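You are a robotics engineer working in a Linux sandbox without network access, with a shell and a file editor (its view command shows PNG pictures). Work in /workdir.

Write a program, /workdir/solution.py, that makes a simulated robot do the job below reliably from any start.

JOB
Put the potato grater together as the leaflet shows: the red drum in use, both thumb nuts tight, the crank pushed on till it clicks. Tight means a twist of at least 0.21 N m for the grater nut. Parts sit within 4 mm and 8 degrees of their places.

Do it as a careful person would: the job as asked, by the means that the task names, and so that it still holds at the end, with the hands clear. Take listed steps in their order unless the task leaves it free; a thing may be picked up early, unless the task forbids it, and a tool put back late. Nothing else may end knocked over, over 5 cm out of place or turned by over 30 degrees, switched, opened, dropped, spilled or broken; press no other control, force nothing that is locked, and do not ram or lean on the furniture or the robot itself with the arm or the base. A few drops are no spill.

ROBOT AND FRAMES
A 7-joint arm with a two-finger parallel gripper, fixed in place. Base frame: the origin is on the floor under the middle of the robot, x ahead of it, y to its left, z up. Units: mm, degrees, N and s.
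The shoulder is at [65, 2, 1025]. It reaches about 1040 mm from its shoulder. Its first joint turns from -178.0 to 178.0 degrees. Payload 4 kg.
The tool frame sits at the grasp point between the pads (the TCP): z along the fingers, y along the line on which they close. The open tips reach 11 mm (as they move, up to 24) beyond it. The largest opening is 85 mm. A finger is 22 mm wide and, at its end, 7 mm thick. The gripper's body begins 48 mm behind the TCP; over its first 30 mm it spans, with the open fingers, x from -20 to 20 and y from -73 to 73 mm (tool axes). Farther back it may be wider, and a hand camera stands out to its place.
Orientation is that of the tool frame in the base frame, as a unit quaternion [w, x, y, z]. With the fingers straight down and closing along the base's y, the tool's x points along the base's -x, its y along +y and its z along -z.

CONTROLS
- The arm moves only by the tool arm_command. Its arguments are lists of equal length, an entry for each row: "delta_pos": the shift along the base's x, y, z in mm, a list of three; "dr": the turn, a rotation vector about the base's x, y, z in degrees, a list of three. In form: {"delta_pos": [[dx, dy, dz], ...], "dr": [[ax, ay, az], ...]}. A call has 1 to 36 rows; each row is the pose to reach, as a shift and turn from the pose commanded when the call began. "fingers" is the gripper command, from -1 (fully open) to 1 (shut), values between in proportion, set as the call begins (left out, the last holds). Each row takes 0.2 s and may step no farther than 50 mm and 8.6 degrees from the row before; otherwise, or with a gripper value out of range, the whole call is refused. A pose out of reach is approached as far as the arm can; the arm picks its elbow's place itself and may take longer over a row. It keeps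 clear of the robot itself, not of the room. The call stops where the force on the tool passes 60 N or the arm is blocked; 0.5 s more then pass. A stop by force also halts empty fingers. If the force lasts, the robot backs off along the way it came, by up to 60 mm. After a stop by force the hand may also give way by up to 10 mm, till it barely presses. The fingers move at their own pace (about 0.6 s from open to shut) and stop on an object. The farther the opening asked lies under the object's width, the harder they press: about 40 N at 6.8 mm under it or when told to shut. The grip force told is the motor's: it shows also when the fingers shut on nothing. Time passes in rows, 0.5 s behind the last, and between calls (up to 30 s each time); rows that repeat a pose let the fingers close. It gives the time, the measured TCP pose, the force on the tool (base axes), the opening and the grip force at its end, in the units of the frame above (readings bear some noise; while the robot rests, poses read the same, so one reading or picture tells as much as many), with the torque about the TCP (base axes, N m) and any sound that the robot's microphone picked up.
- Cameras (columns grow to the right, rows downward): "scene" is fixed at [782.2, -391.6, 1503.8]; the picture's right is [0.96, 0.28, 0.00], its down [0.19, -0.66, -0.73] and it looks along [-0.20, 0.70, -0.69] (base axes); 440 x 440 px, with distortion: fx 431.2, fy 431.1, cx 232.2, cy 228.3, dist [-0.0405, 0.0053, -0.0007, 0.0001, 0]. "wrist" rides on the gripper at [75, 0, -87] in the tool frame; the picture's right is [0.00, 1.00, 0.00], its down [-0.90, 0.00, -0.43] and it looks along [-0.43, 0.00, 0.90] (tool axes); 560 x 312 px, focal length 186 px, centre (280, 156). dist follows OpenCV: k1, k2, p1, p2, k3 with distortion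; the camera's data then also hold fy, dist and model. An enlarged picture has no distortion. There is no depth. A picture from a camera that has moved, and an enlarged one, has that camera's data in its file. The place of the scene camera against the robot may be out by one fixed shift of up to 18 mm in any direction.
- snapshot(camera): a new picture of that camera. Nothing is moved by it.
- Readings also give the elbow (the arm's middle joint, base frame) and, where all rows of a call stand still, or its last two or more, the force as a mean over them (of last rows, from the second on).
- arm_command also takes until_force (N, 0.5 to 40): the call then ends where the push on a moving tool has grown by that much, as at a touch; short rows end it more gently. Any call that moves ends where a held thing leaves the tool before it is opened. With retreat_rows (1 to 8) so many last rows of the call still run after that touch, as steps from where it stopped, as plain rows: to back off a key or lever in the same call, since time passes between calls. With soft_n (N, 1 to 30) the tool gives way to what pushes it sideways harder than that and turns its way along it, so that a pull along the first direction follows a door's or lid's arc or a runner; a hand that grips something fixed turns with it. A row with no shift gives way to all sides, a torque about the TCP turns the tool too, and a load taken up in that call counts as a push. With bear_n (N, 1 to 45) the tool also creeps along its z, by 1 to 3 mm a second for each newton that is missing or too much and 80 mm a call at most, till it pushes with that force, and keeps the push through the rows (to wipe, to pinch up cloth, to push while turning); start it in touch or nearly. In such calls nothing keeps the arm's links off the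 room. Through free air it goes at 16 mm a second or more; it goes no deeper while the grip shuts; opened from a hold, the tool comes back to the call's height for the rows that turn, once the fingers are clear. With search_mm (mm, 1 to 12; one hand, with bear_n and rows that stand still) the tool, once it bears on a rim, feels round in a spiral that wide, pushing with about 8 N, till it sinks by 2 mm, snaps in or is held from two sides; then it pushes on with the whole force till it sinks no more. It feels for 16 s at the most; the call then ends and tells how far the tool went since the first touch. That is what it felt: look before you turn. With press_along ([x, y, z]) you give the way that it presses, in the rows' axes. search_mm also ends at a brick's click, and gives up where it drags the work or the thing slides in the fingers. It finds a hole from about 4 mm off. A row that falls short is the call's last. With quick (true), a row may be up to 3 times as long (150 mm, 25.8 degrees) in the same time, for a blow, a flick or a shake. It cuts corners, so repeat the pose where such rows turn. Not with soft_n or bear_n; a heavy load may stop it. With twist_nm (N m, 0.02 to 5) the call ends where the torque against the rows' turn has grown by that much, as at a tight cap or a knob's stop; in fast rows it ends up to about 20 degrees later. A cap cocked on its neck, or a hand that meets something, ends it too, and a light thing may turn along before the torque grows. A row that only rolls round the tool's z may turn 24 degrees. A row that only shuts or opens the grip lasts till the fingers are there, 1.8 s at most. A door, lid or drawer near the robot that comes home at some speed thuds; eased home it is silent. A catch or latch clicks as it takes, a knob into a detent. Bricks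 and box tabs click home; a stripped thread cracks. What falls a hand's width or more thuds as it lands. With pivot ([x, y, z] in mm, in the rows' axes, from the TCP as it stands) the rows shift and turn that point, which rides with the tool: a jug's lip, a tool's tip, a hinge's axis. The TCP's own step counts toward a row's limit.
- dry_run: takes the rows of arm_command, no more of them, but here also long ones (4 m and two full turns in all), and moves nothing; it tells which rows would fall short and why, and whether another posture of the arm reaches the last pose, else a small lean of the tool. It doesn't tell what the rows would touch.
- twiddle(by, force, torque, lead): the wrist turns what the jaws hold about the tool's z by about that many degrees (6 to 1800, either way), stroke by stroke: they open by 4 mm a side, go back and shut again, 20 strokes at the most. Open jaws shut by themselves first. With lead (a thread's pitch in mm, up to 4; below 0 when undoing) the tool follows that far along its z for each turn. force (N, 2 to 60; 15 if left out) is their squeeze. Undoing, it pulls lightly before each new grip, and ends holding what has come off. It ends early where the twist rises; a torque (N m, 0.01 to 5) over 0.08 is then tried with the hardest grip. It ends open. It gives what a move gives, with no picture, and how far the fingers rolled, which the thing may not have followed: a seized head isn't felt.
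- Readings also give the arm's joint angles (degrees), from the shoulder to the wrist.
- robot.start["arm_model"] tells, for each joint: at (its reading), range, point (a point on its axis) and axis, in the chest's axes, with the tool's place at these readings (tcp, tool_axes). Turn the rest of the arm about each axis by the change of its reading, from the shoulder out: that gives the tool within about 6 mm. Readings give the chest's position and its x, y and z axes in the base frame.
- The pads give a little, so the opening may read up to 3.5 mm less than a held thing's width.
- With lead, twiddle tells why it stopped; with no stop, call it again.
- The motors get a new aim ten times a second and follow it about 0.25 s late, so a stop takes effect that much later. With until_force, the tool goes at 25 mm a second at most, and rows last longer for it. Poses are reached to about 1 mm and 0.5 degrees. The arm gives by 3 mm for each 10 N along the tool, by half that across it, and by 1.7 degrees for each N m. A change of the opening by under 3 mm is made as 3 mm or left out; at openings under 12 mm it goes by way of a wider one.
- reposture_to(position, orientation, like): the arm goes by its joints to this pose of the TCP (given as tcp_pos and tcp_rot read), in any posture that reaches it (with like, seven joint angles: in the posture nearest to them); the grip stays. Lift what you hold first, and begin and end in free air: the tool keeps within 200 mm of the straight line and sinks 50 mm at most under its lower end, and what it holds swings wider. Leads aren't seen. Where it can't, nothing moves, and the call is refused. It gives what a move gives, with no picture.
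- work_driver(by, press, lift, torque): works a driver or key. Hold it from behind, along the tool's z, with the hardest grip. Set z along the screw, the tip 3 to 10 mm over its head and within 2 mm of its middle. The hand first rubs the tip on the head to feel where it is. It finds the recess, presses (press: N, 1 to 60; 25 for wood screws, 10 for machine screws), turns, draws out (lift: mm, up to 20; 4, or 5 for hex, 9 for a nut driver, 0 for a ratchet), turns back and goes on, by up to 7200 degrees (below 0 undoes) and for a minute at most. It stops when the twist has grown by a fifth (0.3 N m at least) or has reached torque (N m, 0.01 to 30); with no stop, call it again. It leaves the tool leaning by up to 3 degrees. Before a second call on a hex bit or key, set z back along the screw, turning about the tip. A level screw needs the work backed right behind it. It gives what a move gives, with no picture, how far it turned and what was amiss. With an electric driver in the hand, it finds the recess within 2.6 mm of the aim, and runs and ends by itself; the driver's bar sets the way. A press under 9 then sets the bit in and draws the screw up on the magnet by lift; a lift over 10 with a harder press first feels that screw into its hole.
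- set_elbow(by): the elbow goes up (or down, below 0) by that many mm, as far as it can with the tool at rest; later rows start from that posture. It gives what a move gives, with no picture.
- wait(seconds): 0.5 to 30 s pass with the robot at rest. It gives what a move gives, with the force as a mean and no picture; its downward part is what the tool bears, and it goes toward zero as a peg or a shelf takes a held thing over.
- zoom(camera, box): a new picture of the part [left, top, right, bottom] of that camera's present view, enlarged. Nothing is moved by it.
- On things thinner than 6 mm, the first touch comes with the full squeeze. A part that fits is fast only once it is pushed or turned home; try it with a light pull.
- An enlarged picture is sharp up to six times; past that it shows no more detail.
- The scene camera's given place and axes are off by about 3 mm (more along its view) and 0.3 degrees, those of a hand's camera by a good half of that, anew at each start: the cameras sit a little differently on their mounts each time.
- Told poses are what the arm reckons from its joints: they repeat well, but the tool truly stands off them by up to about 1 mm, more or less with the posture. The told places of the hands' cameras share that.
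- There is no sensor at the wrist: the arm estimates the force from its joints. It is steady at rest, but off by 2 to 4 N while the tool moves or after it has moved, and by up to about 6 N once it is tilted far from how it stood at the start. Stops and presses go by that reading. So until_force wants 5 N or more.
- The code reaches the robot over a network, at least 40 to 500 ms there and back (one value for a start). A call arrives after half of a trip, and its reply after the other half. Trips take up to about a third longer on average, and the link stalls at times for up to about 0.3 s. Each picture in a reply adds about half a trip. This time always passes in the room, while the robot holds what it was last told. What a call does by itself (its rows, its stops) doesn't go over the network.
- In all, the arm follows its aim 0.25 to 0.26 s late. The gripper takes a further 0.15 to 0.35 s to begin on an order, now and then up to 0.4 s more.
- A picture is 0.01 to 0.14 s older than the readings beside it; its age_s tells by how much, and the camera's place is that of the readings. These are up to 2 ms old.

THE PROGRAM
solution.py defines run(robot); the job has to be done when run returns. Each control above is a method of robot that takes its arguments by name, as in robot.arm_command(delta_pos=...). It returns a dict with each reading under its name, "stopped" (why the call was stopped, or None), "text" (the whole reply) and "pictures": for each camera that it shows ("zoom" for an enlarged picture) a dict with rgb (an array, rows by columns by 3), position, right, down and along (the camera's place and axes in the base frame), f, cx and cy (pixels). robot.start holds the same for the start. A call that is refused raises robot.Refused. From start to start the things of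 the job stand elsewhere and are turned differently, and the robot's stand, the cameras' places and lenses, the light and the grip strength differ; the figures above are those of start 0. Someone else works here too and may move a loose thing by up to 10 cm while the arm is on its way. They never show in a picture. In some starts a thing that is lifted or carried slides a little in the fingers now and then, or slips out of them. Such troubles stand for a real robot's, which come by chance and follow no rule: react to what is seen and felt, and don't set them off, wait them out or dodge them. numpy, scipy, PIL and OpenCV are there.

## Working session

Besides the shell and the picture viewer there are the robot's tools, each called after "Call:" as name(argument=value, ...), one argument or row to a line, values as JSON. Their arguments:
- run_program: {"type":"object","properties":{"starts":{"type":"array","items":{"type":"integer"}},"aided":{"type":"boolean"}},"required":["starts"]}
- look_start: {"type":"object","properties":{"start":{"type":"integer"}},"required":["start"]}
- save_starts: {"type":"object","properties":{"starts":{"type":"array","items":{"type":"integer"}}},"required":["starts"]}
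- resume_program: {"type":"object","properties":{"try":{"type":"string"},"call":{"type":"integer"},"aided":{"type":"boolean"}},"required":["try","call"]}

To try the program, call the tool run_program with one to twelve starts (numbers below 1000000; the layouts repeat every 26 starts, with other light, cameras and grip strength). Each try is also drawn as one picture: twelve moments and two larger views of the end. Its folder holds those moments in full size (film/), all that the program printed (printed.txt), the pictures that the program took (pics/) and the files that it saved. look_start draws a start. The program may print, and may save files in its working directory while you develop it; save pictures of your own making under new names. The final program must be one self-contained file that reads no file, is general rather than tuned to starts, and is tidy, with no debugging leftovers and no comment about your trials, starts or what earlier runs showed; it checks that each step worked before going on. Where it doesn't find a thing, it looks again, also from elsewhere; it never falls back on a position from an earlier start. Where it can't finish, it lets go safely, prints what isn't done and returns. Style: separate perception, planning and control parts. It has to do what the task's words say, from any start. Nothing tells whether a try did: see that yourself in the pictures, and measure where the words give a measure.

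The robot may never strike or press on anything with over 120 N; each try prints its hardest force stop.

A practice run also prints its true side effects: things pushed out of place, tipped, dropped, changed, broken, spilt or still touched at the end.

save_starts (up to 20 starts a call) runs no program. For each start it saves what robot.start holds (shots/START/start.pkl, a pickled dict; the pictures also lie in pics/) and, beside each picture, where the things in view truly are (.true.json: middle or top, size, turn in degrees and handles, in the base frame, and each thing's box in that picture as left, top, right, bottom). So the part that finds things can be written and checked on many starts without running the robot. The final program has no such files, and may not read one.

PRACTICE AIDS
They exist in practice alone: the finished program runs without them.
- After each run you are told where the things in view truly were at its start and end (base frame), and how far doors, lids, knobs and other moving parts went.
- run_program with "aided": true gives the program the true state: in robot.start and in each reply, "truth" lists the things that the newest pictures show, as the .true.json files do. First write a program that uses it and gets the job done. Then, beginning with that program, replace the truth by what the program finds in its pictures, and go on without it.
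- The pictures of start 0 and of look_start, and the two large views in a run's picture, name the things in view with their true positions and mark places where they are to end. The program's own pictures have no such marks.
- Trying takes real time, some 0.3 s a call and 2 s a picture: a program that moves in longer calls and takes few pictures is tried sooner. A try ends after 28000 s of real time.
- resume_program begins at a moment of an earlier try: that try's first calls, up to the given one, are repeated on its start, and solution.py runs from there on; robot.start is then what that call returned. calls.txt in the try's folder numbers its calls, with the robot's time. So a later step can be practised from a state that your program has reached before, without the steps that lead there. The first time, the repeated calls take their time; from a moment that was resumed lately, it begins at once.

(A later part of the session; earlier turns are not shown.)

```bash
cd /workdir && cat src/f_plan.py
```

```text
# ======================================================================================
# Planning
# ======================================================================================

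DOWN = np.diag([-1.0, 1.0, -1.0])


def ramp(value, fine, limit):
    """0 while a value is fine, 1 at its limit, and without end beyond."""
    share = np.maximum((value - fine) / (limit - fine), 0)
    return np.where(share > 1, np.inf, share ** 2)


class Kinematics:
    """The arm with its elbow up. A posture lists azimuth, shoulder, elbow and the three wrist angles."""

    def __init__(self, start):
        model = start["arm_model"]
        points = np.array(model["point"], float)
        self.shoulder = np.r_[points[0, :2], points[1, 2]] + start["chest position"]
        self.upper, self.fore, self.hand = (np.linalg.norm(a - b) for a, b in (
            (points[1], points[3]), (points[3], points[5]), (points[5], model["tcp"])))
        self.longest = self.upper + self.fore - 9

    def polar(self, point):
        return float(np.linalg.norm(point[:2] - self.shoulder[:2])), heading(point - self.shoulder)

    def postures(self, tools):
        """The postures for some tool poses, and the wrist's distances from the shoulder."""
        wrist = tools[:, :3, 3] - self.hand * tools[:, :3, 2] - self.shoulder
        reach = np.linalg.norm(wrist, axis=1)
        azimuth = np.arctan2(wrist[:, 1], wrist[:, 0])
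        elbow = np.arccos(np.clip((reach ** 2 - self.upper ** 2 - self.fore ** 2) / (2 * self.upper * self.fore), -1, 1))
        shoulder = np.arccos(wrist[:, 2] / reach) - np.arctan2(self.fore * np.sin(elbow), self.upper + self.fore * np.cos(elbow))
        forearm = Rotation.from_euler("ZY", np.c_[azimuth, shoulder + elbow]).as_matrix()
        rest = forearm.transpose(0, 2, 1) @ tools[:, :3, :3]
        return np.degrees(np.c_[azimuth, shoulder, elbow, np.arctan2(rest[:, 1, 2], rest[:, 0, 2]),
                                np.arccos(rest[:, 2, 2].clip(-1, 1)), np.arctan2(-rest[:, 2, 1], rest[:, 2, 0])]), reach

    def posture(self, tool):
        return self.postures(tool[None])[0][0]

    def tool(self, posture):
        azimuth, shoulder, elbow, twist, bend, roll = posture
        upper = turn(Z, azimuth) @ turn(Y, shoulder)
        fore = upper @ turn(Y, elbow)
        hand = fore @ turn(Z, twist) @ turn(Y, bend) @ turn(Z, roll + 180)
        return pose(self.shoulder + self.upper * upper[:, 2] + self.fore * fore[:, 2] + self.hand * hand[:, 2], hand)

    def joints(self, tool):
        """The readings of the seven joints in that posture."""
        azimuth, shoulder, elbow, twist, bend, roll = self.posture(tool)
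        return [azimuth, shoulder, 0.0, elbow, -twist, bend, -roll]

    def strain(self, tools):
        """How awkward some tool poses are: 0 if easy, without end if out of reach."""
        postures, reach = self.postures(tools)
        _, _, elbow, twist, bend, roll = postures.T
        return (3 * ramp(reach, self.longest - 30, self.longest) + 3 * ramp(elbow, 130, 141) + 3 * ramp(-bend, -28, -10)
                + 2 * ramp(bend, 95, 111) + 2 * ramp(abs(twist), 50, 115) + 3 * ramp(abs(roll), 105, 155))

    def within_reach(self, tool):
        """The pose, moved on the level towards or away from the shoulder if the arm needs that."""
        wrist = tool[:3, 3] - self.hand * tool[:3, 2] - self.shoulder
        out = np.linalg.norm(wrist[:2])
        most = np.sqrt(max((self.longest - 4) ** 2 - wrist[2] ** 2, 0))
        return shifted(tool, np.r_[wrist[:2], 0] * (np.clip(out, 270, most) / out - 1))


def blend(a, b, share):
    return pose(a[:3, 3] + share * (b[:3, 3] - a[:3, 3]), from_rotvec(share * rotvec(b[:3, :3] @ a[:3, :3].T)) @ a[:3, :3])


def straight(a, b, mm, degrees=8.0):
    """Evenly spaced poses from just after a to b."""
    count = int(np.ceil(max(np.linalg.norm(b[:3, 3] - a[:3, 3]) / mm, turn_size(a, b) / degrees, 1e-6)))
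    return [blend(a, b, (k + 1) / count) for k in range(count)]


def cheapest(ease, further):
    """The least sum of a known cost and a further one that is worked out only where it may matter."""
    best = (np.inf, None, None)
    for k in np.argsort(ease):
        if ease[k] >= best[0] - 0.05:
            break
        cost, detail = further(k)
        if ease[k] + cost < best[0]:
            best = (ease[k] + cost, k, detail)
    return best


@dataclass(eq=False)
class Move:
    """Taking a thing at one tool pose, with the fingers opened so far, and putting it in a seat."""
    pick: np.ndarray
    opening: float
    hold: Hold
    seat: Seat
    goal: np.ndarray
    cost: float


@dataclass(eq=False)
class Load:
    """A thing in the hand: its pose in the tool frame as last measured and as it was gripped or came to rest after
    a slide, the opening that it gives, the step that it is for, if any, and the tries to put it."""
    thing: Thing
    within: np.ndarray
    gripped: np.ndarray
    width: float
    move: Move
    step: Seat
    tries: int = 0


class Ways:
    """The ways in which a thing can get to one of some seats, being put by on stands where that helps.
    Costs are first reckoned from the arm's reach alone. What is in the hand's way is looked at only along the
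    way that seems best, till that stays the best."""

    DETOUR = 7.0

    def __init__(self, planner, thing, seats, stands=(), held=None, ignored=()):
        kind, self.planner = thing.kind, planner
        self.things = planner.scene.others(thing, *ignored)
        self.holds = [held] * bool(held) + (kind.holds if stands or not held else [])
        self.finals, self.ends = len(seats), [*seats, *stands]
        self.starts = [Thing(thing.name, kind, where) for where in (thing.pose, *(stand.pose for stand in stands))]
        self.goals = [planner.goals(kind, end) for end in self.ends]
        tools, outlines = np.array([hold.tool for hold in self.holds]), np.array([hold.outline for hold in self.holds])
        self.put_ease = [planner.ease(goals, tools, outlines, end) + extras for end, (goals, extras) in zip(self.ends, self.goals)]
        first = np.zeros((len(tools), 1)) if held else planner.ease(thing.pose @ kind.twins, tools, outlines)
        self.take_ease = [first, *self.put_ease[self.finals:]]
        self.take = np.array([ease.min(1) for ease in self.take_ease]) + [hold.cost for hold in self.holds]
        self.put = np.array([ease.min(1) + end.cost for ease, end in zip(self.put_ease, self.ends)])
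        self.takes, self.puts = {}, {}
        if held:
            self.take[1:, 0] = self.take[0, 1:] = np.inf
            self.takes[0, 0] = None, held.width

    def likeliest(self):
        """The cost and the legs (start, hold, end) of the way that seems best."""
        rest = np.where(np.arange(len(self.ends)) < self.finals, 0, np.inf)
        for _ in range(3 if len(self.starts) > 1 else 0):
            rest[self.finals:] = self.DETOUR + (self.take[1:] + (self.put + rest[:, None]).min(0)).min(1)
        onward = (self.put + rest[:, None]).min(0)
        cost, start, legs = (self.take[0] + onward).min(), 0, []
        while np.isfinite(cost) and (start > 0 or not legs):
            hold = (self.take[start] + onward).argmin()
            legs.append((start, hold, (self.put[:, hold] + rest).argmin()))
            start = legs[-1][2] - self.finals + 1
        return cost, legs

    def check_take(self, start, h):
        if (start, h) not in self.takes:
            thing, hold = self.starts[start], self.holds[h]
            tools = thing.pose @ thing.kind.twins @ hold.tool
            cost, k, opening = cheapest(self.take_ease[start][h], lambda k: self.planner.pick_cost(thing, tools[k], hold, self.things))
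            self.take[start, h], self.takes[start, h] = cost + hold.cost, (tools[k or 0], opening)
        return self.take[start, h]

    def check_put(self, end, h):
        if (end, h) not in self.puts:
            seat, hold, goals = self.ends[end], self.holds[h], self.goals[end][0]
            cost, k, _ = cheapest(self.put_ease[end][h], lambda k: (self.planner.put_cost(goals[k] @ hold.tool, hold, seat, self.things), None))
            self.put[end, h], self.puts[end, h] = cost + seat.cost, goals[k or 0]
        return self.put[end, h]

    def first_move(self, limit=np.inf):
        """The first move of the best way, with the cost of the whole way, if that is under the limit."""
        move = None
        for tried in range(4000):
            cost, legs = self.likeliest()
            if cost >= limit - (0.1 + 0.01 * tried if move else 0):
                break
            cost = self.DETOUR * (len(legs) - 1)
            for start, hold, end in legs[:1] + legs[:0:-1]:
                cost += self.check_take(start, hold) if cost < limit else 0
                cost += self.check_put(end, hold) if cost < limit else 0
            if cost < limit:
                (_, hold, end), limit = legs[0], cost
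                move = Move(*self.takes[0, hold], self.holds[hold], self.ends[end], self.puts[end, hold], cost)
        return move


class Planner:
    BACK_OFF = 45.0
    RELEASE = 8.0
    TALLEST = 150.0

    def __init__(self, scene, kinematics):
        self.scene, self.kinematics = scene, kinematics

    def ease(self, poses, tools, outlines, seat=None):
        """The cost of each hold on a thing in each of some poses, minding only the arm's reach and the table."""
        lean = np.degrees(np.arccos(np.clip(-tools[:, :3, 2] @ poses[:, 2, :3].T, -1, 1)))
        costs = (10 if seat and seat.engage else 6) * (lean / 66) ** 2 + 20 * ramp(lean, 60, 82)
        costs[(outlines @ poses[:, 2, :3].T).min(1) + poses[:, 2, 3] < self.scene.table + 1.2] = np.inf
        if seat and seat.name == "nut":
            costs[(tools[:, 2, 2] > -0.995) | (np.linalg.norm(tools[:, :2, 3], axis=1) > 2.5)] = np.inf
        holds, twins = np.nonzero(np.isfinite(costs))
        if len(holds):
            at = poses[twins] @ tools[holds]
            costs[holds, twins] += self.kinematics.strain(at) + 0.3 * self.kinematics.strain(at @ pose(-self.BACK_OFF * Z))
        return costs

    def hand_room(self, tool, opening, things, backs=(0.0,), way=None):
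        way = tool[:3, 2] if way is None else way
        room = 7.0
        for back in backs:
            room = self.scene.clearance(hand_solids(round(opening)), shifted(tool, -back * way), things, room)
            if room < 1:
                break
        return room

    @staticmethod
    def squeeze_cost(room):
        return float(4 * ramp(-room, -7, -1.2))

    def pick_cost(self, thing, tool, hold, things):
        """The cost of what is near the hand as it comes, closes and lifts, and the opening to come with."""
        room = self.hand_room(tool, hold.width, things, (0, 15, 35), -Z)
        best = (np.inf, None)
        for extra, cost in ((18, 0.0), (12, 0.6), (8, 1.5)) if room > 1.2 else ():
            opening = min(max(hold.width + extra, 16), 85)
            if self.hand_room(tool, opening, [thing], (0, 12, 25)) > 1.2:
                near = min(room, self.hand_room(tool, opening, things, (0, 12, 25, self.BACK_OFF)))
                best = min(best, (cost + self.squeeze_cost(near), opening), key=lambda option: option[0])
                if near >= room:
                    break
        return best

    def put_cost(self, tool, hold, seat, things):
        room = self.hand_room(tool, hold.width, things, (0, 12, 25, 50), seat.way)
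        if room > 1.2:
            room = min(room, self.hand_room(tool, hold.width + self.RELEASE, things, (0, 12, 25, self.BACK_OFF)) + 1)
        return self.squeeze_cost(room)

    @staticmethod
    def goals(kind, seat):
        """The poses that count as being in a seat, and what each costs."""
        if seat.name == "crank":
            angles = np.arange(-90, 91, 15)
            return np.array([seat.pose @ pose(rot=turn(Z, a)) for a in angles]), np.abs(angles) / 90
        return seat.pose @ kind.twins, 0.0

    def free_spots(self, thing, count):
        """Level places near the arm's easy reach with room to put a thing down."""
        scene, shoulder = self.scene, self.kinematics.shoulder
        grid = np.array([shoulder + turn(Z, azimuth) @ (out, 0, 0)
                         for out in range(350, 720, 15) for azimuth in np.arange(-180, 180, 1.5)])
        grid = grid[scene.inside_rim(grid) > 40]
        grid[:, 2], edge = scene.table, scene.inside_rim(grid) - 25
        for board in scene.others():
            if board.name.endswith("board") or board is scene.base:
                inside = (board.shape.high[:2] - np.abs(apply(inverse(board.pose), grid)[:, :2])).min(1)
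                grid[inside > 0, 2] += BOARD_TOP
                edge = np.minimum(edge, -inside if board is scene.base else np.abs(inside))
        points = np.vstack([apply(other.pose, np.vstack([other.shape.wire, other.shape.skin_at]))
                            for other in scene.others(thing)])
        away = cKDTree(points[points[:, 2] > scene.table + BOARD_TOP + 3, :2]).query(grid[:, :2])[0]
        size = min(thing.shape.radius, 45)
        merit = np.where(edge > 0.85 * size + 4, np.minimum(away, 90 + 0.1 * away), 0)
        merit = merit - np.abs(np.linalg.norm(grid[:, :2] - shoulder[:2], axis=1) - 530) / 12
        spots = []
        while len(spots) < count and merit.max() > size:
            spots.append(grid[merit.argmax()])
            merit[np.linalg.norm(grid - spots[-1], axis=1) < 90] = 0
        return spots

    def stands(self, thing):
        """Seats in which a thing can be put by: those that the boards have for it, and free spots."""
        scene, kind = self.scene, thing.kind
        seats = [seat.on(board) for name, part, seat in STANDS if thing.name.endswith(part)
                 for board in scene.named(name) if board.pose is not None]
        for spot, up in itertools.product(self.free_spots(thing, 3), kind.rests):
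            lying = abs(up[2]) < 1
            steps = 12 if lying else 0 if kind.topples else 6 if kind.spin else 1
            for yaw in 30 * np.arange(steps):
                rot = turn(Z, yaw) @ turn_between(up, Z)
                under = (*(rot @ kind.shape.middle)[:2], (kind.shape.corners @ up).min())
                seats.append(Seat("spot", pose(spot - under, rot), cost=5.0 * (lying and not kind.spin)))
        return [seat for seat in seats
                if scene.clearance(kind.shape, shifted(seat.pose, 6 * Z), scene.others(thing, seat.carrier), 6) > 5]

    def next_move(self, thing, seat, held=None, ignored=()):
        """The move that puts a thing in its seat, or else the one that puts it by for a better grip."""
        move = Ways(self, thing, [seat], (), held, ignored).first_move()
        if move and move.cost < Ways.DETOUR + 1:
            return move
        return Ways(self, thing, [seat], self.stands(thing), held, ignored).first_move(move.cost if move else np.inf) or move

    def aside(self, thing, held=None, clear_of=()):
        """The cheapest move that puts a thing by, if it can be well away from some points."""
        def away(stand, points):
            return min((np.linalg.norm(apply(stand.pose, thing.shape.middle) - point) for point in points), default=np.inf)

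        stands = [stand for stand in self.stands(thing) if held or away(stand, [thing.middle]) > 50]
        stands = [replace(stand, cost=stand.cost + max(170 - away(stand, clear_of), 0) / 3) for stand in stands]
        return Ways(self, thing, stands, (), held).first_move() if stands else None

    def onward(self, load):
        """The move for a load: as planned, or planned anew if it has shifted or does not go in."""
        thing, move, hold = load.thing, load.move, Hold(inverse(load.within), load.width, 0)
        mm, degrees = thing.kind.apart(load.within, inverse(move.hold.tool))
        seat = move.seat.pattern.on(move.seat.carrier) if move.seat.carrier else move.seat
        if load.tries < 3 and mm < 3 and degrees < 5 and np.allclose(seat.pose, move.seat.pose):
            return move
        if load.tries < 3 and load.step:
            move = self.next_move(thing, load.step.on(self.scene.base), hold)
            if move:
                return move
        return self.aside(thing, hold)

    def in_the_way(self, thing, seat, move):
        """The loose parts that lean on a thing, lie where it is to go, or make it much harder to fit."""
        scene = self.scene

        def gap(other, *poses):
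            raised = Thing(other.name, other.kind, shifted(other.pose, 300 * Z))
            return min(scene.clearance(thing.shape, shifted(where, 300 * Z), [raised], 150) for where in poses)

        near = [other for other in scene.loose_parts(thing) if gap(other, thing.pose, seat.pose) < 150]
        found = [other for other in near if gap(other, seat.pose, shifted(seat.pose, -25 * seat.way)) < 3
                 or (gap(other, thing.pose) < 3 and other.tilt > max(8, thing.tilt))]
        if near and not found and (move is None or move.cost > 14):
            free = self.next_move(thing, seat, ignored=near)
            if free and (move is None or free.cost < move.cost - 12):
                direct = Ways(self, thing, [seat], ignored=near).first_move() or free
                tools = [free.pick, direct.goal @ direct.hold.tool]
                found = [other for other in near if min(self.hand_room(tool, free.opening, [other], (0, 25, 50)) for tool in tools) < 4]
        return found

    def room_along(self, tools, opening, load, enough):
        """The least room for the hand, and for what it holds, along some tool poses."""
        things = self.scene.others(load.thing if load else None)
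        for tool in tools:
            enough = self.scene.clearance(hand_solids(round(opening)), tool, things, enough)
            if load:
                enough = self.scene.clearance(load.thing.shape, tool @ load.within, things, enough)
        return enough

    def swing(self, a, b):
        """Tool poses from a to b along which the joints turn evenly, at a pace that swells and fades."""
        first, last = self.kinematics.posture(a), self.kinematics.posture(b)
        shares = np.linspace(0, 1, 25)
        tools = [self.kinematics.tool(first + share * (last - first)) for share in shares]
        rows = np.cumsum([0] + [max(np.linalg.norm(p[:3, 3] - q[:3, 3]) / 42, turn_size(p, q) / 7.4, 1e-6)
                                for p, q in zip(tools, tools[1:])])
        paces = np.r_[0.4, np.ones(int(rows[-1])), 0.4]
        marks = np.interp(np.cumsum(paces) / paces.sum() * rows[-1], rows, shares)
        return [self.kinematics.tool(first + share * (last - first)) for share in marks[:-1]] + [b]

    def route(self, a, b, opening, load=None):
        """Tool poses from a to b: up, across and down, as low as leaves room."""
        ends = self.room_along([a, b], opening, load, 28)
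        far = np.linalg.norm(a[:3, 3] - b[:3, 3]) > 60 or turn_size(a, b) > 20
        best = (-np.inf, None)
        for rise in (0, 25, 50, 80, 110, 145, 185, 230, 280):
            level = min(a[2, 3], b[2, 3]) + rise
            over_a, over_b = (self.kinematics.within_reach(shifted(end, (level - end[2, 3]) * Z))
                              if level > end[2, 3] + 3 else end for end in (a, b))
            up = straight(a, over_a, 30) + [over_a] if over_a is not a else []
            down = [over_b] + straight(over_b, b, 30) if over_b is not b else []
            across = self.swing(over_a, over_b)
            between = [blend(p, q, 0.5) for p, q in zip([over_a] + across, across)]
            wanted = 28 if far else min(ends - 1, 12)
            merit = min(self.room_along(across[:-1] + between, opening, load, wanted) - wanted,
                        4 * (self.room_along(up + down, opening, load, 6) - min(ends - 1, 6)))
            if merit > best[0] + 2:
                best = (merit, up + across + down)
            if merit >= 0:
                return up + across + down
        return best[1]

    def clear_distance(self, thing, goal, seat, least):
        """How far before its goal a thing has to be to have good room, there and above."""
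        things = self.scene.others(thing)
        tight = [back for back in np.arange(least, 150, 6) if seat.way[2] < -0.5 or back == least
                 if self.scene.clearance(thing.shape, shifted(goal, -back * seat.way), things, 12) < 12]
        return max(tight) + 6 if tight else least

    def lookout(self, azimuth, side):
        """A tool pose high above the table, fingers down, with the camera turned to one side."""
        return pose(self.kinematics.shoulder + turn(Z, azimuth) @ (560, 0, 65), turn(Z, azimuth + (90 * side or 180)) @ DOWN)

    def calibration_poses(self, mount, target, start):
        """Tool poses that look at a point from the left and from the right, upright and leaning."""
        azimuth, tools = self.kinematics.polar(target)[1], []
        first = np.sign(self.kinematics.posture(start)[5]) or 1
        for yaw, lean in ((100, 0), (100, 25), (0, 0), (-100, 25), (-100, 0)):
            options = []
            for less, distance in itertools.product((0, 20, 40), (260, 290, 320, 350)):
                rot = turn(Z, azimuth + 180 - first * np.sign(yaw) * (abs(yaw) - less)) @ turn(Y, lean) @ DOWN
                ray = unit((-0.5, 0, 1)) if not lean else unit((-1, 0, 1))
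                options.append(pose(target - rot @ (mount[:3, 3] + distance * ray), rot))
            free = [tool for tool, strain in zip(options, self.kinematics.strain(np.array(options)))
                    if strain < 3 and self.room_along([tool], 85, None, 35) >= 35
                    and apply(tool, hand_solids(85).vertices)[:, 2].min() > self.scene.table + self.TALLEST + 25]
            tools += free[:1]
        return tools

    def viewpoints(self, mount, target, radius, start, left_out=(), count=2):
        """Tool poses, fingers down, from which the camera sees a ball well and from different sides."""
        things = [thing for thing in self.scene.others(*left_out) if not thing.name.endswith("board")]
        azimuth, distance = self.kinematics.polar(target)[1], max(215, 2.2 * radius)
        tools, costs = [], []
        for yaw, ahead, aside, scale in itertools.product(range(-120, 121, 30), (22, 38), (-0.6, -0.3, 0, 0.3, 0.6), (1, 1.3, 1.7)):
            rot = turn(Z, azimuth + 180 + yaw) @ DOWN
            ray = unit((-np.sin(np.radians(ahead)), aside, np.cos(np.radians(ahead))))
            if ahead > 30 or abs(aside) < 0.1:
                tools.append(pose(target - rot @ (mount[:3, 3] + scale * distance * ray), rot))
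                costs.append(5 * (scale - 1) + abs(aside))
        tools = np.array(tools)
        eyes = (tools @ mount)[:, :3, 3]
        postures = self.kinematics.postures(tools)[0]
        costs = np.array(costs) + self.kinematics.strain(tools)
        spots = target + 0.6 * radius * spread_directions(14) * (1, 1, 0.4)
        chosen, here = [], self.kinematics.posture(start)

        def hindrance(k):
            if self.room_along([tools[k]], 85, None, 35) < 35:
                return np.inf, None
            hidden = hand_solids(85, False).hides(apply(inverse(tools[k]), spots), mount[:3, 3])
            for thing in things:
                back = inverse(thing.pose)
                hidden |= thing.shape.hides(apply(back, spots + 0.5 * radius * unit(eyes[k] - spots)), apply(back, eyes[k]))
            return 6 * hidden.mean(), None

        for _ in range(count):
            travel = np.abs(postures - here).max(1) / 60
            k = cheapest(costs + travel, hindrance)[1]
            if k is None:
                break
            chosen.append(tools[k])
            here = postures[k]
            apart = np.degrees(np.arccos(np.clip(unit(eyes - target) @ unit(eyes[k] - target), -1, 1)))
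            costs = costs + 8 * np.maximum(1 - apart / 42, 0)
        return chosen
```

```bash
cd /workdir && cat src/h_job.py
```

```text
class Mover:
    """Moves the hand, and what it holds, through free air."""

    def __init__(self, arm, planner):
        self.arm, self.planner, self.kinematics = arm, planner, planner.kinematics
        self.load = None

    def check(self, stopped):
        if self.load and self.arm.opening < 1.2:
            raise Setback(f"the {self.load.thing.name} slipped out")
        if stopped:
            raise Setback(stopped)

    def travel(self, tool):
        """Goes to a pose by a free way, with the elbow up."""
        arm = self.arm
        self.check(arm.follow(self.planner.route(arm.tool, tool, arm.opening, self.load)))
        if abs(arm.reply["joint angles"][2]) > 20:
            self.check(arm.call("set_elbow", by=120))
        if arm.distance(tool) > 2.5 or turn_size(arm.tool, tool) > 1.5:
            self.check(arm.line(tool))
        if arm.distance(tool) > 6 or turn_size(arm.tool, tool) > 4:
            raise Setback("the arm fell short")

    def shift(self, by, pace=10):
        self.check(self.arm.line(self.kinematics.within_reach(shifted(self.arm.tool, by)), pace))

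    def back_off(self):
        self.shift(-Planner.BACK_OFF * self.arm.tool[:3, 2])

    def reposture(self, tool):
        """Rises to the height of a pose and goes there in the posture that the arm works in."""
        arm = self.arm
        self.shift(max(tool[2, 3] + 40 - arm.tool[2, 3], 0) * Z, 40)
        high = shifted(tool, 30 * Z)
        self.check(arm.call("reposture_to", position=high[:3, 3].tolist(), like=self.kinematics.joints(high),
                            orientation=np.roll(Rotation.from_matrix(high[:3, :3]).as_quat(), 1).tolist()))

    def cramped(self):
        """Whether the joints are far from the posture that the arm works in."""
        return np.abs(np.array(self.arm.reply["joint angles"]) - self.kinematics.joints(self.arm.tool)).max() > 45


class Watcher:
    """Takes the camera to where it can see, and keeps the scene up to date."""

    def __init__(self, mover, start):
        self.mover, self.arm, self.planner, self.scene = mover, mover.arm, mover.planner, mover.planner.scene
        self.facing = table_bearing(start["pictures"]["scene"], mover.kinematics.shoulder)

    def view(self, picture):
        return View(picture, self.arm.tool, self.arm.opening, self.scene.camera)

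    def view_of(self, shape, where, margin):
        corners = apply(where, shape.corners)
        return self.view(self.arm.picture_of(np.vstack([corners + margin * way for way in (X, Y, -X, -Y)])))

    def view_around(self, point, radius):
        return self.view(self.arm.picture_of(point + circle(radius, 0, sides=12)))

    def sweep(self, side):
        """Wide views from a ring high above the table."""
        views = []
        for offset in np.arange(-45, 56, 20):
            tool = self.planner.lookout(self.facing + side * offset, side)
            if self.scene.table is not None:
                self.mover.travel(tool)
            elif views:
                self.mover.check(self.arm.follow(self.planner.swing(self.arm.tool, tool)))
            else:
                self.mover.reposture(tool)
            views.append(self.view(self.arm.wide_picture()))
        return views

    def survey(self):
        """Finds the table and all that is on it."""
        scene = self.scene
        views = self.sweep(1)
        scene.camera.balance_on_table([view.rgb for view in views])
        scene.find_table(views)
        if not scene.find_base(views):
            views += self.sweep(-1)
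            scene.find_table(views)
            if not scene.find_base(views):
                raise Setback("the base is not to be seen")
        self.facing = self.planner.kinematics.polar(scene.base.middle)[1]
        leaflet = scene.named("leaflet")[0]
        scene.find(leaflet, views)
        scene.calibrate(self.views_of_base())
        views += self.sweep(-1)
        scene.find_table(views)
        scene.find(leaflet, views)
        scene.find_missing(views)
        scene.find_missing(views)

    def views_of_base(self):
        base, views = self.scene.base, []
        for tool in self.planner.calibration_poses(self.arm.mount, base.middle, self.arm.tool):
            self.mover.travel(tool)
            views.append(self.view_of(base.shape, base.pose, 8))
        return views

    def look_at(self, target, radius, *left_out):
        """Goes in turn to two places from which a ball shows well."""
        for tool in self.planner.viewpoints(self.arm.mount, target, radius, self.arm.tool, left_out):
            self.mover.travel(tool)
            if self.arm.opening < 80 and not self.mover.load:
                self.arm.open_to(85)
            yield

    def inspect(self, thing):
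        """Looks at a thing from two sides, and checks what stands around it. Gives the close views, if it is there."""
        scene, close, wide = self.scene, [], []
        for _ in self.look_at(thing.middle, thing.shape.radius, thing):
            close.append(self.view_of(thing.shape, thing.pose, 14))
            wide.append(self.view_around(thing.middle - 10 * Z, 140))
        if close and scene.find_near(thing, close, thing.pose):
            scene.square_up(thing, close)
            scene.find_again(scene.review(wide, thing), wide)
            return close
        thing.pose = None
        if wide:
            scene.find_again(scene.review(wide) + [thing], wide)
        return None

    def inspect_crank(self, crank, seat):
        """Gives close views of the crank, if it shows on its shaft."""
        hub = apply(seat.pose, 30 * Z)
        views = [self.view_around(hub, 95) for _ in self.look_at(hub, 65, crank)]
        return views if views and self.scene.find_on_shaft(crank, views, seat) else None

    def doubtful_steps(self):
        """Looks the grater over, and gives the steps whose parts do not show in their seats any more."""
        scene, base, steps = self.scene, self.scene.base, []
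        views = [self.view_of(base.shape, base.pose, 50) for _ in self.look_at(base.middle + 30 * Z, 140)]
        scene.accept(base, scene.fit(base, views))
        for step, thing in scene.fitted.items():
            fit = scene.fit(thing, views, give=(2, 2, 2, 3, 3, 3))
            short, aside, degrees = step.on(base).misfit(Thing(thing.name, thing.kind, fit.pose))
            if fit.shown > 2 and (fit.quality < 0.5 or np.hypot(short, aside) > 4 or degrees > 8):
                steps.append(step)
        return steps

    def seek_below(self, thing, point):
        """Seeks a thing that fell from a point."""
        target = np.r_[point[:2], self.scene.table + 30]
        views = [self.view_around(target, 170) for _ in self.look_at(target, 110)]
        if views:
            self.scene.find_again(self.scene.review(views) + [thing], views)

    def seek_all(self, side):
        """Looks the whole table over for things that have gone."""
        scene, views = self.scene, self.sweep(side)
        held = [self.mover.load.thing] if self.mover.load else []
        if scene.fit(scene.base, views).quality < scene.FOUND:
            scene.find_base(views)
        scene.find_again(scene.review(views) + [t for t in scene.things if t.pose is None and t not in held], views)

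    def locate(self, thing):
        """Makes sure where a thing is, seeking all over the table if it has gone. Gives close views of it."""
        for side in (1, -1, 0):
            for _ in range(2):
                views = thing.pose is not None and self.inspect(thing)
                if views:
                    return views
            if side:
                thing.pose = None
                self.seek_all(side)
        raise Setback(f"the {thing.name} is not to be seen")

    def measure_load(self):
        """Measures how the held thing sits in the fingers. Gives whether it could."""
        load, tool = self.mover.load, self.arm.tool
        corners = apply(tool @ load.gripped, load.thing.shape.corners)
        picture = self.arm.picture_of(np.vstack([corners + way for way in (*circle(8, 0, sides=4), -20 * Z)]))
        fit, slid = self.scene.fit_held(load.thing, tool @ load.gripped, self.view(picture))
        if fit.quality > 0.45:
            load.within = inverse(tool) @ fit.pose
            load.gripped = load.within if slid else load.gripped
        return fit.quality > 0.45

    def sight(self, seat, goal):
        """The goal as the camera sees it from here, or None if the seat does not show where it should."""
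        carrier, load = seat.carrier, self.mover.load
        if carrier is None:
            return goal
        held = Thing("held", load.thing.kind, self.arm.tool @ load.within)
        fit = refine(carrier.shape, carrier.pose, [self.view_around(goal[:3, 3], 75)], self.scene.others(carrier) + [held],
                     3, (2, 2, 1.5, 0.25, 0.25, 1))
        if fit.edges > 0.5:
            return fit.pose @ inverse(carrier.pose) @ goal
        return goal if fit.shown < 1 else None


class Fitter:
    """Takes things and puts them in their seats."""

    THREAD, PITCH, PLAY = 6.5, 1.0, 2.3

    def __init__(self, watcher):
        self.watcher, self.mover, self.arm = watcher, watcher.mover, watcher.arm
        self.planner, self.scene = watcher.planner, watcher.scene
        self.fast = set()

    def reach_down(self, tool):
        """Brings the open fingers gently from where they are backed off to a pose."""
        arm, above = self.arm, tool @ pose(-Planner.BACK_OFF * Z)
        if arm.follow([above] + straight(above, tool, 5) + [tool], until_force=9) and arm.distance(tool) > 2.5:
            arm.line(above)
            raise Setback("the fingers met something on their way")

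    def grip(self, thing, move, views, step=None):
        arm, scene, before = self.arm, self.scene, thing.pose
        arm.open_to(move.opening)
        self.mover.travel(move.pick @ pose(-Planner.BACK_OFF * Z))
        view = self.watcher.view_of(thing.shape, before, 12)
        if scene.fit(thing, [view], give=(2, 2, 2, 3, 3, 3)).quality < 0.5:
            raise Setback(f"the {thing.name} has been moved")
        now = scene.fit(thing, views + [view], 2).pose
        self.reach_down(shifted(move.pick, apply(now @ inverse(before), move.pick[:3, 3]) - move.pick[:3, 3]))
        arm.open_to(0)
        if not -6 < arm.opening - move.hold.width < 4 or arm.opening < 1.2:
            arm.open_to(move.opening)
            self.mover.back_off()
            raise Setback(f"the fingers did not close on the {thing.name}")
        within = inverse(move.hold.tool)
        self.mover.load, thing.pose = Load(thing, within, within, arm.opening, move, step), None

    def take(self, thing, move, views, step=None, out=Z):
        """Grips a thing and draws it out of its place."""
        arm = self.arm
        self.grip(thing, move, views, step)
        if arm.line(shifted(arm.tool, 14 * out), 4, until_force=10) and arm.opening > 1.2:
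            self.let_go()
            self.mover.back_off()
            raise Setback(f"the {thing.name} is held fast")
        self.mover.check(None)
        self.mover.shift(24 * out, 8)
        self.watcher.measure_load()

    def tool_for(self, move, goal, back):
        """The tool pose that brings the load to so far before a goal."""
        load = self.mover.load
        if not load.thing.kind.spin:
            planned = move.goal @ move.hold.tool @ load.within
            goal = pose(goal[:3, 3], turn_between(planned[:3, 2], goal[:3, 2]) @ planned[:3, :3])
        return shifted(goal, -back * move.seat.way) @ inverse(load.within)

    def line_up(self, move):
        """Brings the load just before its seat, and gives the tool pose at which it will be home."""
        seat, arm, load = move.seat, self.arm, self.mover.load
        low = seat.engage + 6
        high = self.planner.clear_distance(load.thing, move.goal, seat, low)
        self.mover.travel(self.tool_for(move, move.goal, high))
        for back in (high, low, low) if high > low + 12 else (low, low):
            if not self.watcher.measure_load() and seat.engage:
                raise Setback(f"it does not show how the {load.thing.name} sits in the fingers")
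            seen = self.watcher.sight(seat, move.goal)
            if seen is None:
                raise SeatGone(f"the {seat.carrier.name} is not where it was")
            tool = self.tool_for(move, seen, back)
            mm, degrees = load.thing.kind.apart(arm.tool @ load.within, tool @ load.within)
            if back == low and mm < 0.6 and degrees < 0.7:
                break
            if degrees > 7 or load.thing.kind.apart(load.within, inverse(move.hold.tool))[0] > 6:
                raise Setback(f"the {load.thing.name} has slid in the fingers")
            level = shifted(tool, seat.way * ((arm.tool[:3, 3] - tool[:3, 3]) @ seat.way))
            self.mover.check(arm.follow(straight(arm.tool, level, 6, 3) + [level] + straight(level, tool, 15) + [tool]))
        return self.tool_for(move, seen, 0)

    def short_of(self, home, seat):
        return float((home[:3, 3] - self.arm.tool[:3, 3]) @ seat.way)

    def withdraw(self, home, seat):
        self.mover.shift((self.short_of(home, seat) - seat.engage - 8) * seat.way, 6)
        raise Setback(f"the {self.mover.load.thing.name} does not go in")

    def slide_in(self, home, seat, enough, beyond=5):
        """Slides the load along its way till it is at most so far short of home, feeling for the seat if it catches."""
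        arm, start = self.arm, shifted(home, -self.short_of(home, seat) * seat.way)
        arm.follow([start] + straight(start, shifted(home, beyond * seat.way), 2.5), until_force=7)
        self.mover.check(None)
        if self.short_of(home, seat) > enough and seat.engage:
            arm.stay(3, bear_n=4 + 6 * self.mover.load.tries, search_mm=3, press_along=seat.way.tolist())
            self.mover.check(None)
            if self.short_of(home, seat) > max(enough, 0.25 * seat.engage):
                self.withdraw(home, seat)

    def push_on(self, home, seat):
        """Pushes the crank on till it clicks, then draws the drum, which gives way, back to the middle."""
        arm, clicks = self.arm, self.arm.clicks
        self.slide_in(home, seat, 1.5, 3)
        for depth in np.arange(5, 19, 1.5):
            if arm.clicks > clicks or -np.dot(arm.reply["contact_force"], seat.way) > 42:
                break
            self.mover.check(arm.line(shifted(home, depth * seat.way), 2))
        if arm.clicks == clicks:
            self.withdraw(home, seat)
        self.fast.add(self.mover.load.thing)
        self.mover.check(arm.line(shifted(home, -self.PLAY * seat.way), 2))

    def centre(self, crank, seat, views):
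        """Takes the crank where it hangs, and slides the drum to the middle by it."""
        short = seat.misfit(crank)[0]
        move = Ways(self.planner, crank, [Seat("shaft", crank.pose)]).first_move()
        if move:
            self.grip(crank, move, views)
            try:
                self.arm.line(shifted(self.arm.tool, short * seat.way), 1.5, until_force=10)
            finally:
                self.let_go()
            self.mover.back_off()

    def let_go(self):
        load, self.mover.load = self.mover.load, None
        self.scene.put(load.thing, self.arm.tool @ load.within)
        self.arm.open_to(max(load.width + Planner.RELEASE + 1.5, 16))

    def tighten(self, nut, seat):
        """Turns a nut that is between the fingers down its stud till the twist rises, well above what is asked."""
        arm, height = self.arm, seat.misfit(nut)[0]
        torques = [0.3, 0.3, 0.25, 0.25]
        for _ in range(7):
            turns = min(max(height, 0) / self.PITCH + 0.7, 4)
            stopped = arm.call("twiddle", by=360 * turns, lead=self.PITCH, torque=torques[0])
            nut.pose = shifted(seat.pose, max(height - turns * self.PITCH, 0) * Z if not stopped else 0 * Z)
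            fit = refine(nut.shape, nut.pose, [self.watcher.view_of(nut.shape, nut.pose, 15)], [], 3, (1, 1, 4, 2, 2, 2))
            if fit.quality < 0.5:
                break
            nut.pose, height = fit.pose, seat.misfit(Thing(nut.name, nut.kind, fit.pose))[0]
            if stopped and "twist" in stopped and height < 1.5:
                self.fast.add(nut)
                break
            if stopped:
                arm.call("twiddle", by=-200, lead=-self.PITCH)
            elif height < 0.7 and len(torques) > 1:
                torques.pop(0)
        self.mover.back_off()
        arm.roll(arm.reply["joint angles"][6])

    def tighten_again(self, nut, seat):
        hold = min(nut.kind.holds, key=lambda hold: hold.cost + hold.tool[2, 2])
        move = Ways(self.planner, nut, [seat], held=hold).first_move()
        if move is None:
            raise Setback("there is no room to turn the nut")
        tool = shifted(move.goal @ hold.tool, max(seat.misfit(nut)[0], 0) * Z)
        self.arm.open_to(hold.width + 12)
        self.mover.travel(tool @ pose(-Planner.BACK_OFF * Z))
        self.reach_down(tool)
        self.tighten(nut, seat)

    def put(self):
        """Puts the load where it is to go, or by if that fails."""
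        load = self.mover.load
        move = self.planner.onward(load)
        load.tries += 1
        if move is None or load.tries > 6:
            return self.put_down()
        load.move, seat = move, move.seat
        home = self.line_up(move)
        if seat.name == "crank":
            self.push_on(home, seat)
        else:
            self.slide_in(home, seat, 2.5 + self.THREAD * (seat.name == "nut"))
        if seat.name == "nut":
            self.mover.load, load.thing.pose = None, self.arm.tool @ load.within
            return self.tighten(load.thing, seat)
        self.let_go()
        return self.mover.back_off()

    def put_down(self):
        """Lowers the load, turned as it is, on to a free spot and lets it go."""
        arm, load = self.arm, self.mover.load
        at = arm.tool @ load.within
        lowest = np.r_[apply(at, load.thing.shape.middle)[:2], apply(at, load.thing.shape.corners)[:, 2].min()]
        for spot in self.planner.free_spots(load.thing, 1):
            with contextlib.suppress(Setback):
                self.mover.travel(shifted(arm.tool, spot + 40 * Z - lowest))
        drop = apply(arm.tool @ load.within, load.thing.shape.corners)[:, 2].min() - self.scene.table
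        arm.line(shifted(arm.tool, -(drop + 10) * Z), 5, until_force=6)
        self.let_go()
        self.mover.back_off()


class Job:
    """Works through the leaflet's steps."""

    ROUNDS = 20

    def __init__(self, robot, start):
        self.arm, self.scene = Arm(robot, start), Scene()
        self.planner = Planner(self.scene, Kinematics(start))
        self.mover = Mover(self.arm, self.planner)
        self.watcher = Watcher(self.mover, start)
        self.fitter = Fitter(self.watcher)

    def choose(self, step):
        """Of the parts that suit a step, the one that is easiest to fit."""
        seat = step.on(self.scene.base)

        def cost(thing):
            move = None if thing.pose is None else Ways(self.planner, thing, [seat]).first_move()
            return (thing.pose is None, move.cost if move else np.inf)

        things = [thing for thing in self.scene.named(step.name) if thing not in self.scene.fitted.values()]
        return things[0] if len(things) == 1 else min(things, key=cost)

    def fetch(self, thing, seat, views):
        """Takes the thing, or first one that is in its way."""
        move = self.planner.next_move(thing, seat)
        for other in self.planner.in_the_way(thing, seat, move):
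            other_views = self.watcher.locate(other)
            aside = self.planner.aside(other, clear_of=[thing.middle, seat.pose[:3, 3]])
            if aside:
                return self.fitter.take(other, aside, other_views)
        if move is None:
            raise Setback(f"there is no way to take the {thing.name}")
        short, aside, _ = seat.misfit(thing)
        return self.fitter.take(thing, move, views, seat.pattern, -seat.way if aside < 5 and abs(short) < seat.engage else Z)

    def advance(self, step, thing):
        """Looks at how a step stands and does what comes next. Gives whether it is done."""
        if step.name == "crank" and thing in self.fitter.fast:
            seat = step.on(self.scene.base)
            for tries_left in (2, 1, 0):
                views = self.watcher.inspect_crank(thing, seat)
                if views and (abs(seat.misfit(thing)[0]) < 2.8 or not tries_left):
                    return True
                if views:
                    self.fitter.centre(thing, seat, views)
        if not self.mover.load:
            views, seat = self.watcher.locate(thing), step.on(self.scene.base)
            short, aside, degrees = seat.misfit(thing)
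            fast = thing in self.fitter.fast or step.name not in ("nut", "crank")
            if np.hypot(short, aside) < 3 and degrees < 5 and fast:
                return True
            self.fitter.fast.discard(thing)
            if step.name == "nut" and short < Fitter.THREAD + 2 and aside < 3 and degrees < 10:
                self.fitter.tighten_again(thing, seat)
                return False
            self.fetch(thing, seat, views)
        self.fitter.put()
        return False

    def recover(self, setback):
        """Brings the hand clear after a setback, and seeks what has slipped out of it or has been moved."""
        arm, mover, load = self.arm, self.mover, self.mover.load
        arm.stay(2)
        lost, place = load and arm.opening < 1.2, arm.tool[:3, 3]
        if lost:
            mover.load = None
        mover.shift(25 * Z)
        if mover.cramped():
            mover.reposture(self.planner.lookout(self.planner.kinematics.polar(place)[1], 0))
        if lost:
            self.watcher.seek_below(load.thing, place)
        elif isinstance(setback, SeatGone) and load.tries > 1:
            self.watcher.seek_all(1)

    def complete(self, step):
        thing, last = self.choose(step), None
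        for _ in range(self.ROUNDS):
            try:
                if self.advance(step, thing):
                    self.scene.fitted[step] = thing
                    return
            except Setback as setback:
                last = setback
                with contextlib.suppress(Setback):
                    self.recover(setback)
        raise Setback(last or f"the {step.name} does not sit")

    def check_all(self):
        """Looks the finished grater over. Parts that merely stand in it are put right; others are named."""
        doubtful = self.watcher.doubtful_steps()
        for step in [step for step in LOOSE_SEATS if step in doubtful]:
            doubtful.remove(step)
            del self.scene.fitted[step]
            self.complete(step)
        print("The grater is put together.", *(f"The {step.name} may have shifted." for step in doubtful))

    def finish(self):
        """Leaves the hand empty, open and clear."""
        with contextlib.suppress(Setback):
            if self.mover.load:
                self.fitter.put_down()
        with contextlib.suppress(Setback):
            self.mover.shift(max(self.planner.lookout(0, 0)[2, 3] - self.arm.tool[2, 3], 0) * Z, 30)

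    def run(self):
        try:
            self.watcher.survey()
            for step in SEATS:
                if step not in self.scene.fitted:
                    self.complete(step)
            self.check_all()
        except Setback as setback:
            left = [step.name for step in SEATS if step not in self.scene.fitted]
            print(f"Stopped, as {setback}. Not fitted: {', '.join(left)}.")
        self.finish()


def run(robot):
    Job(robot, robot.start).run()
```

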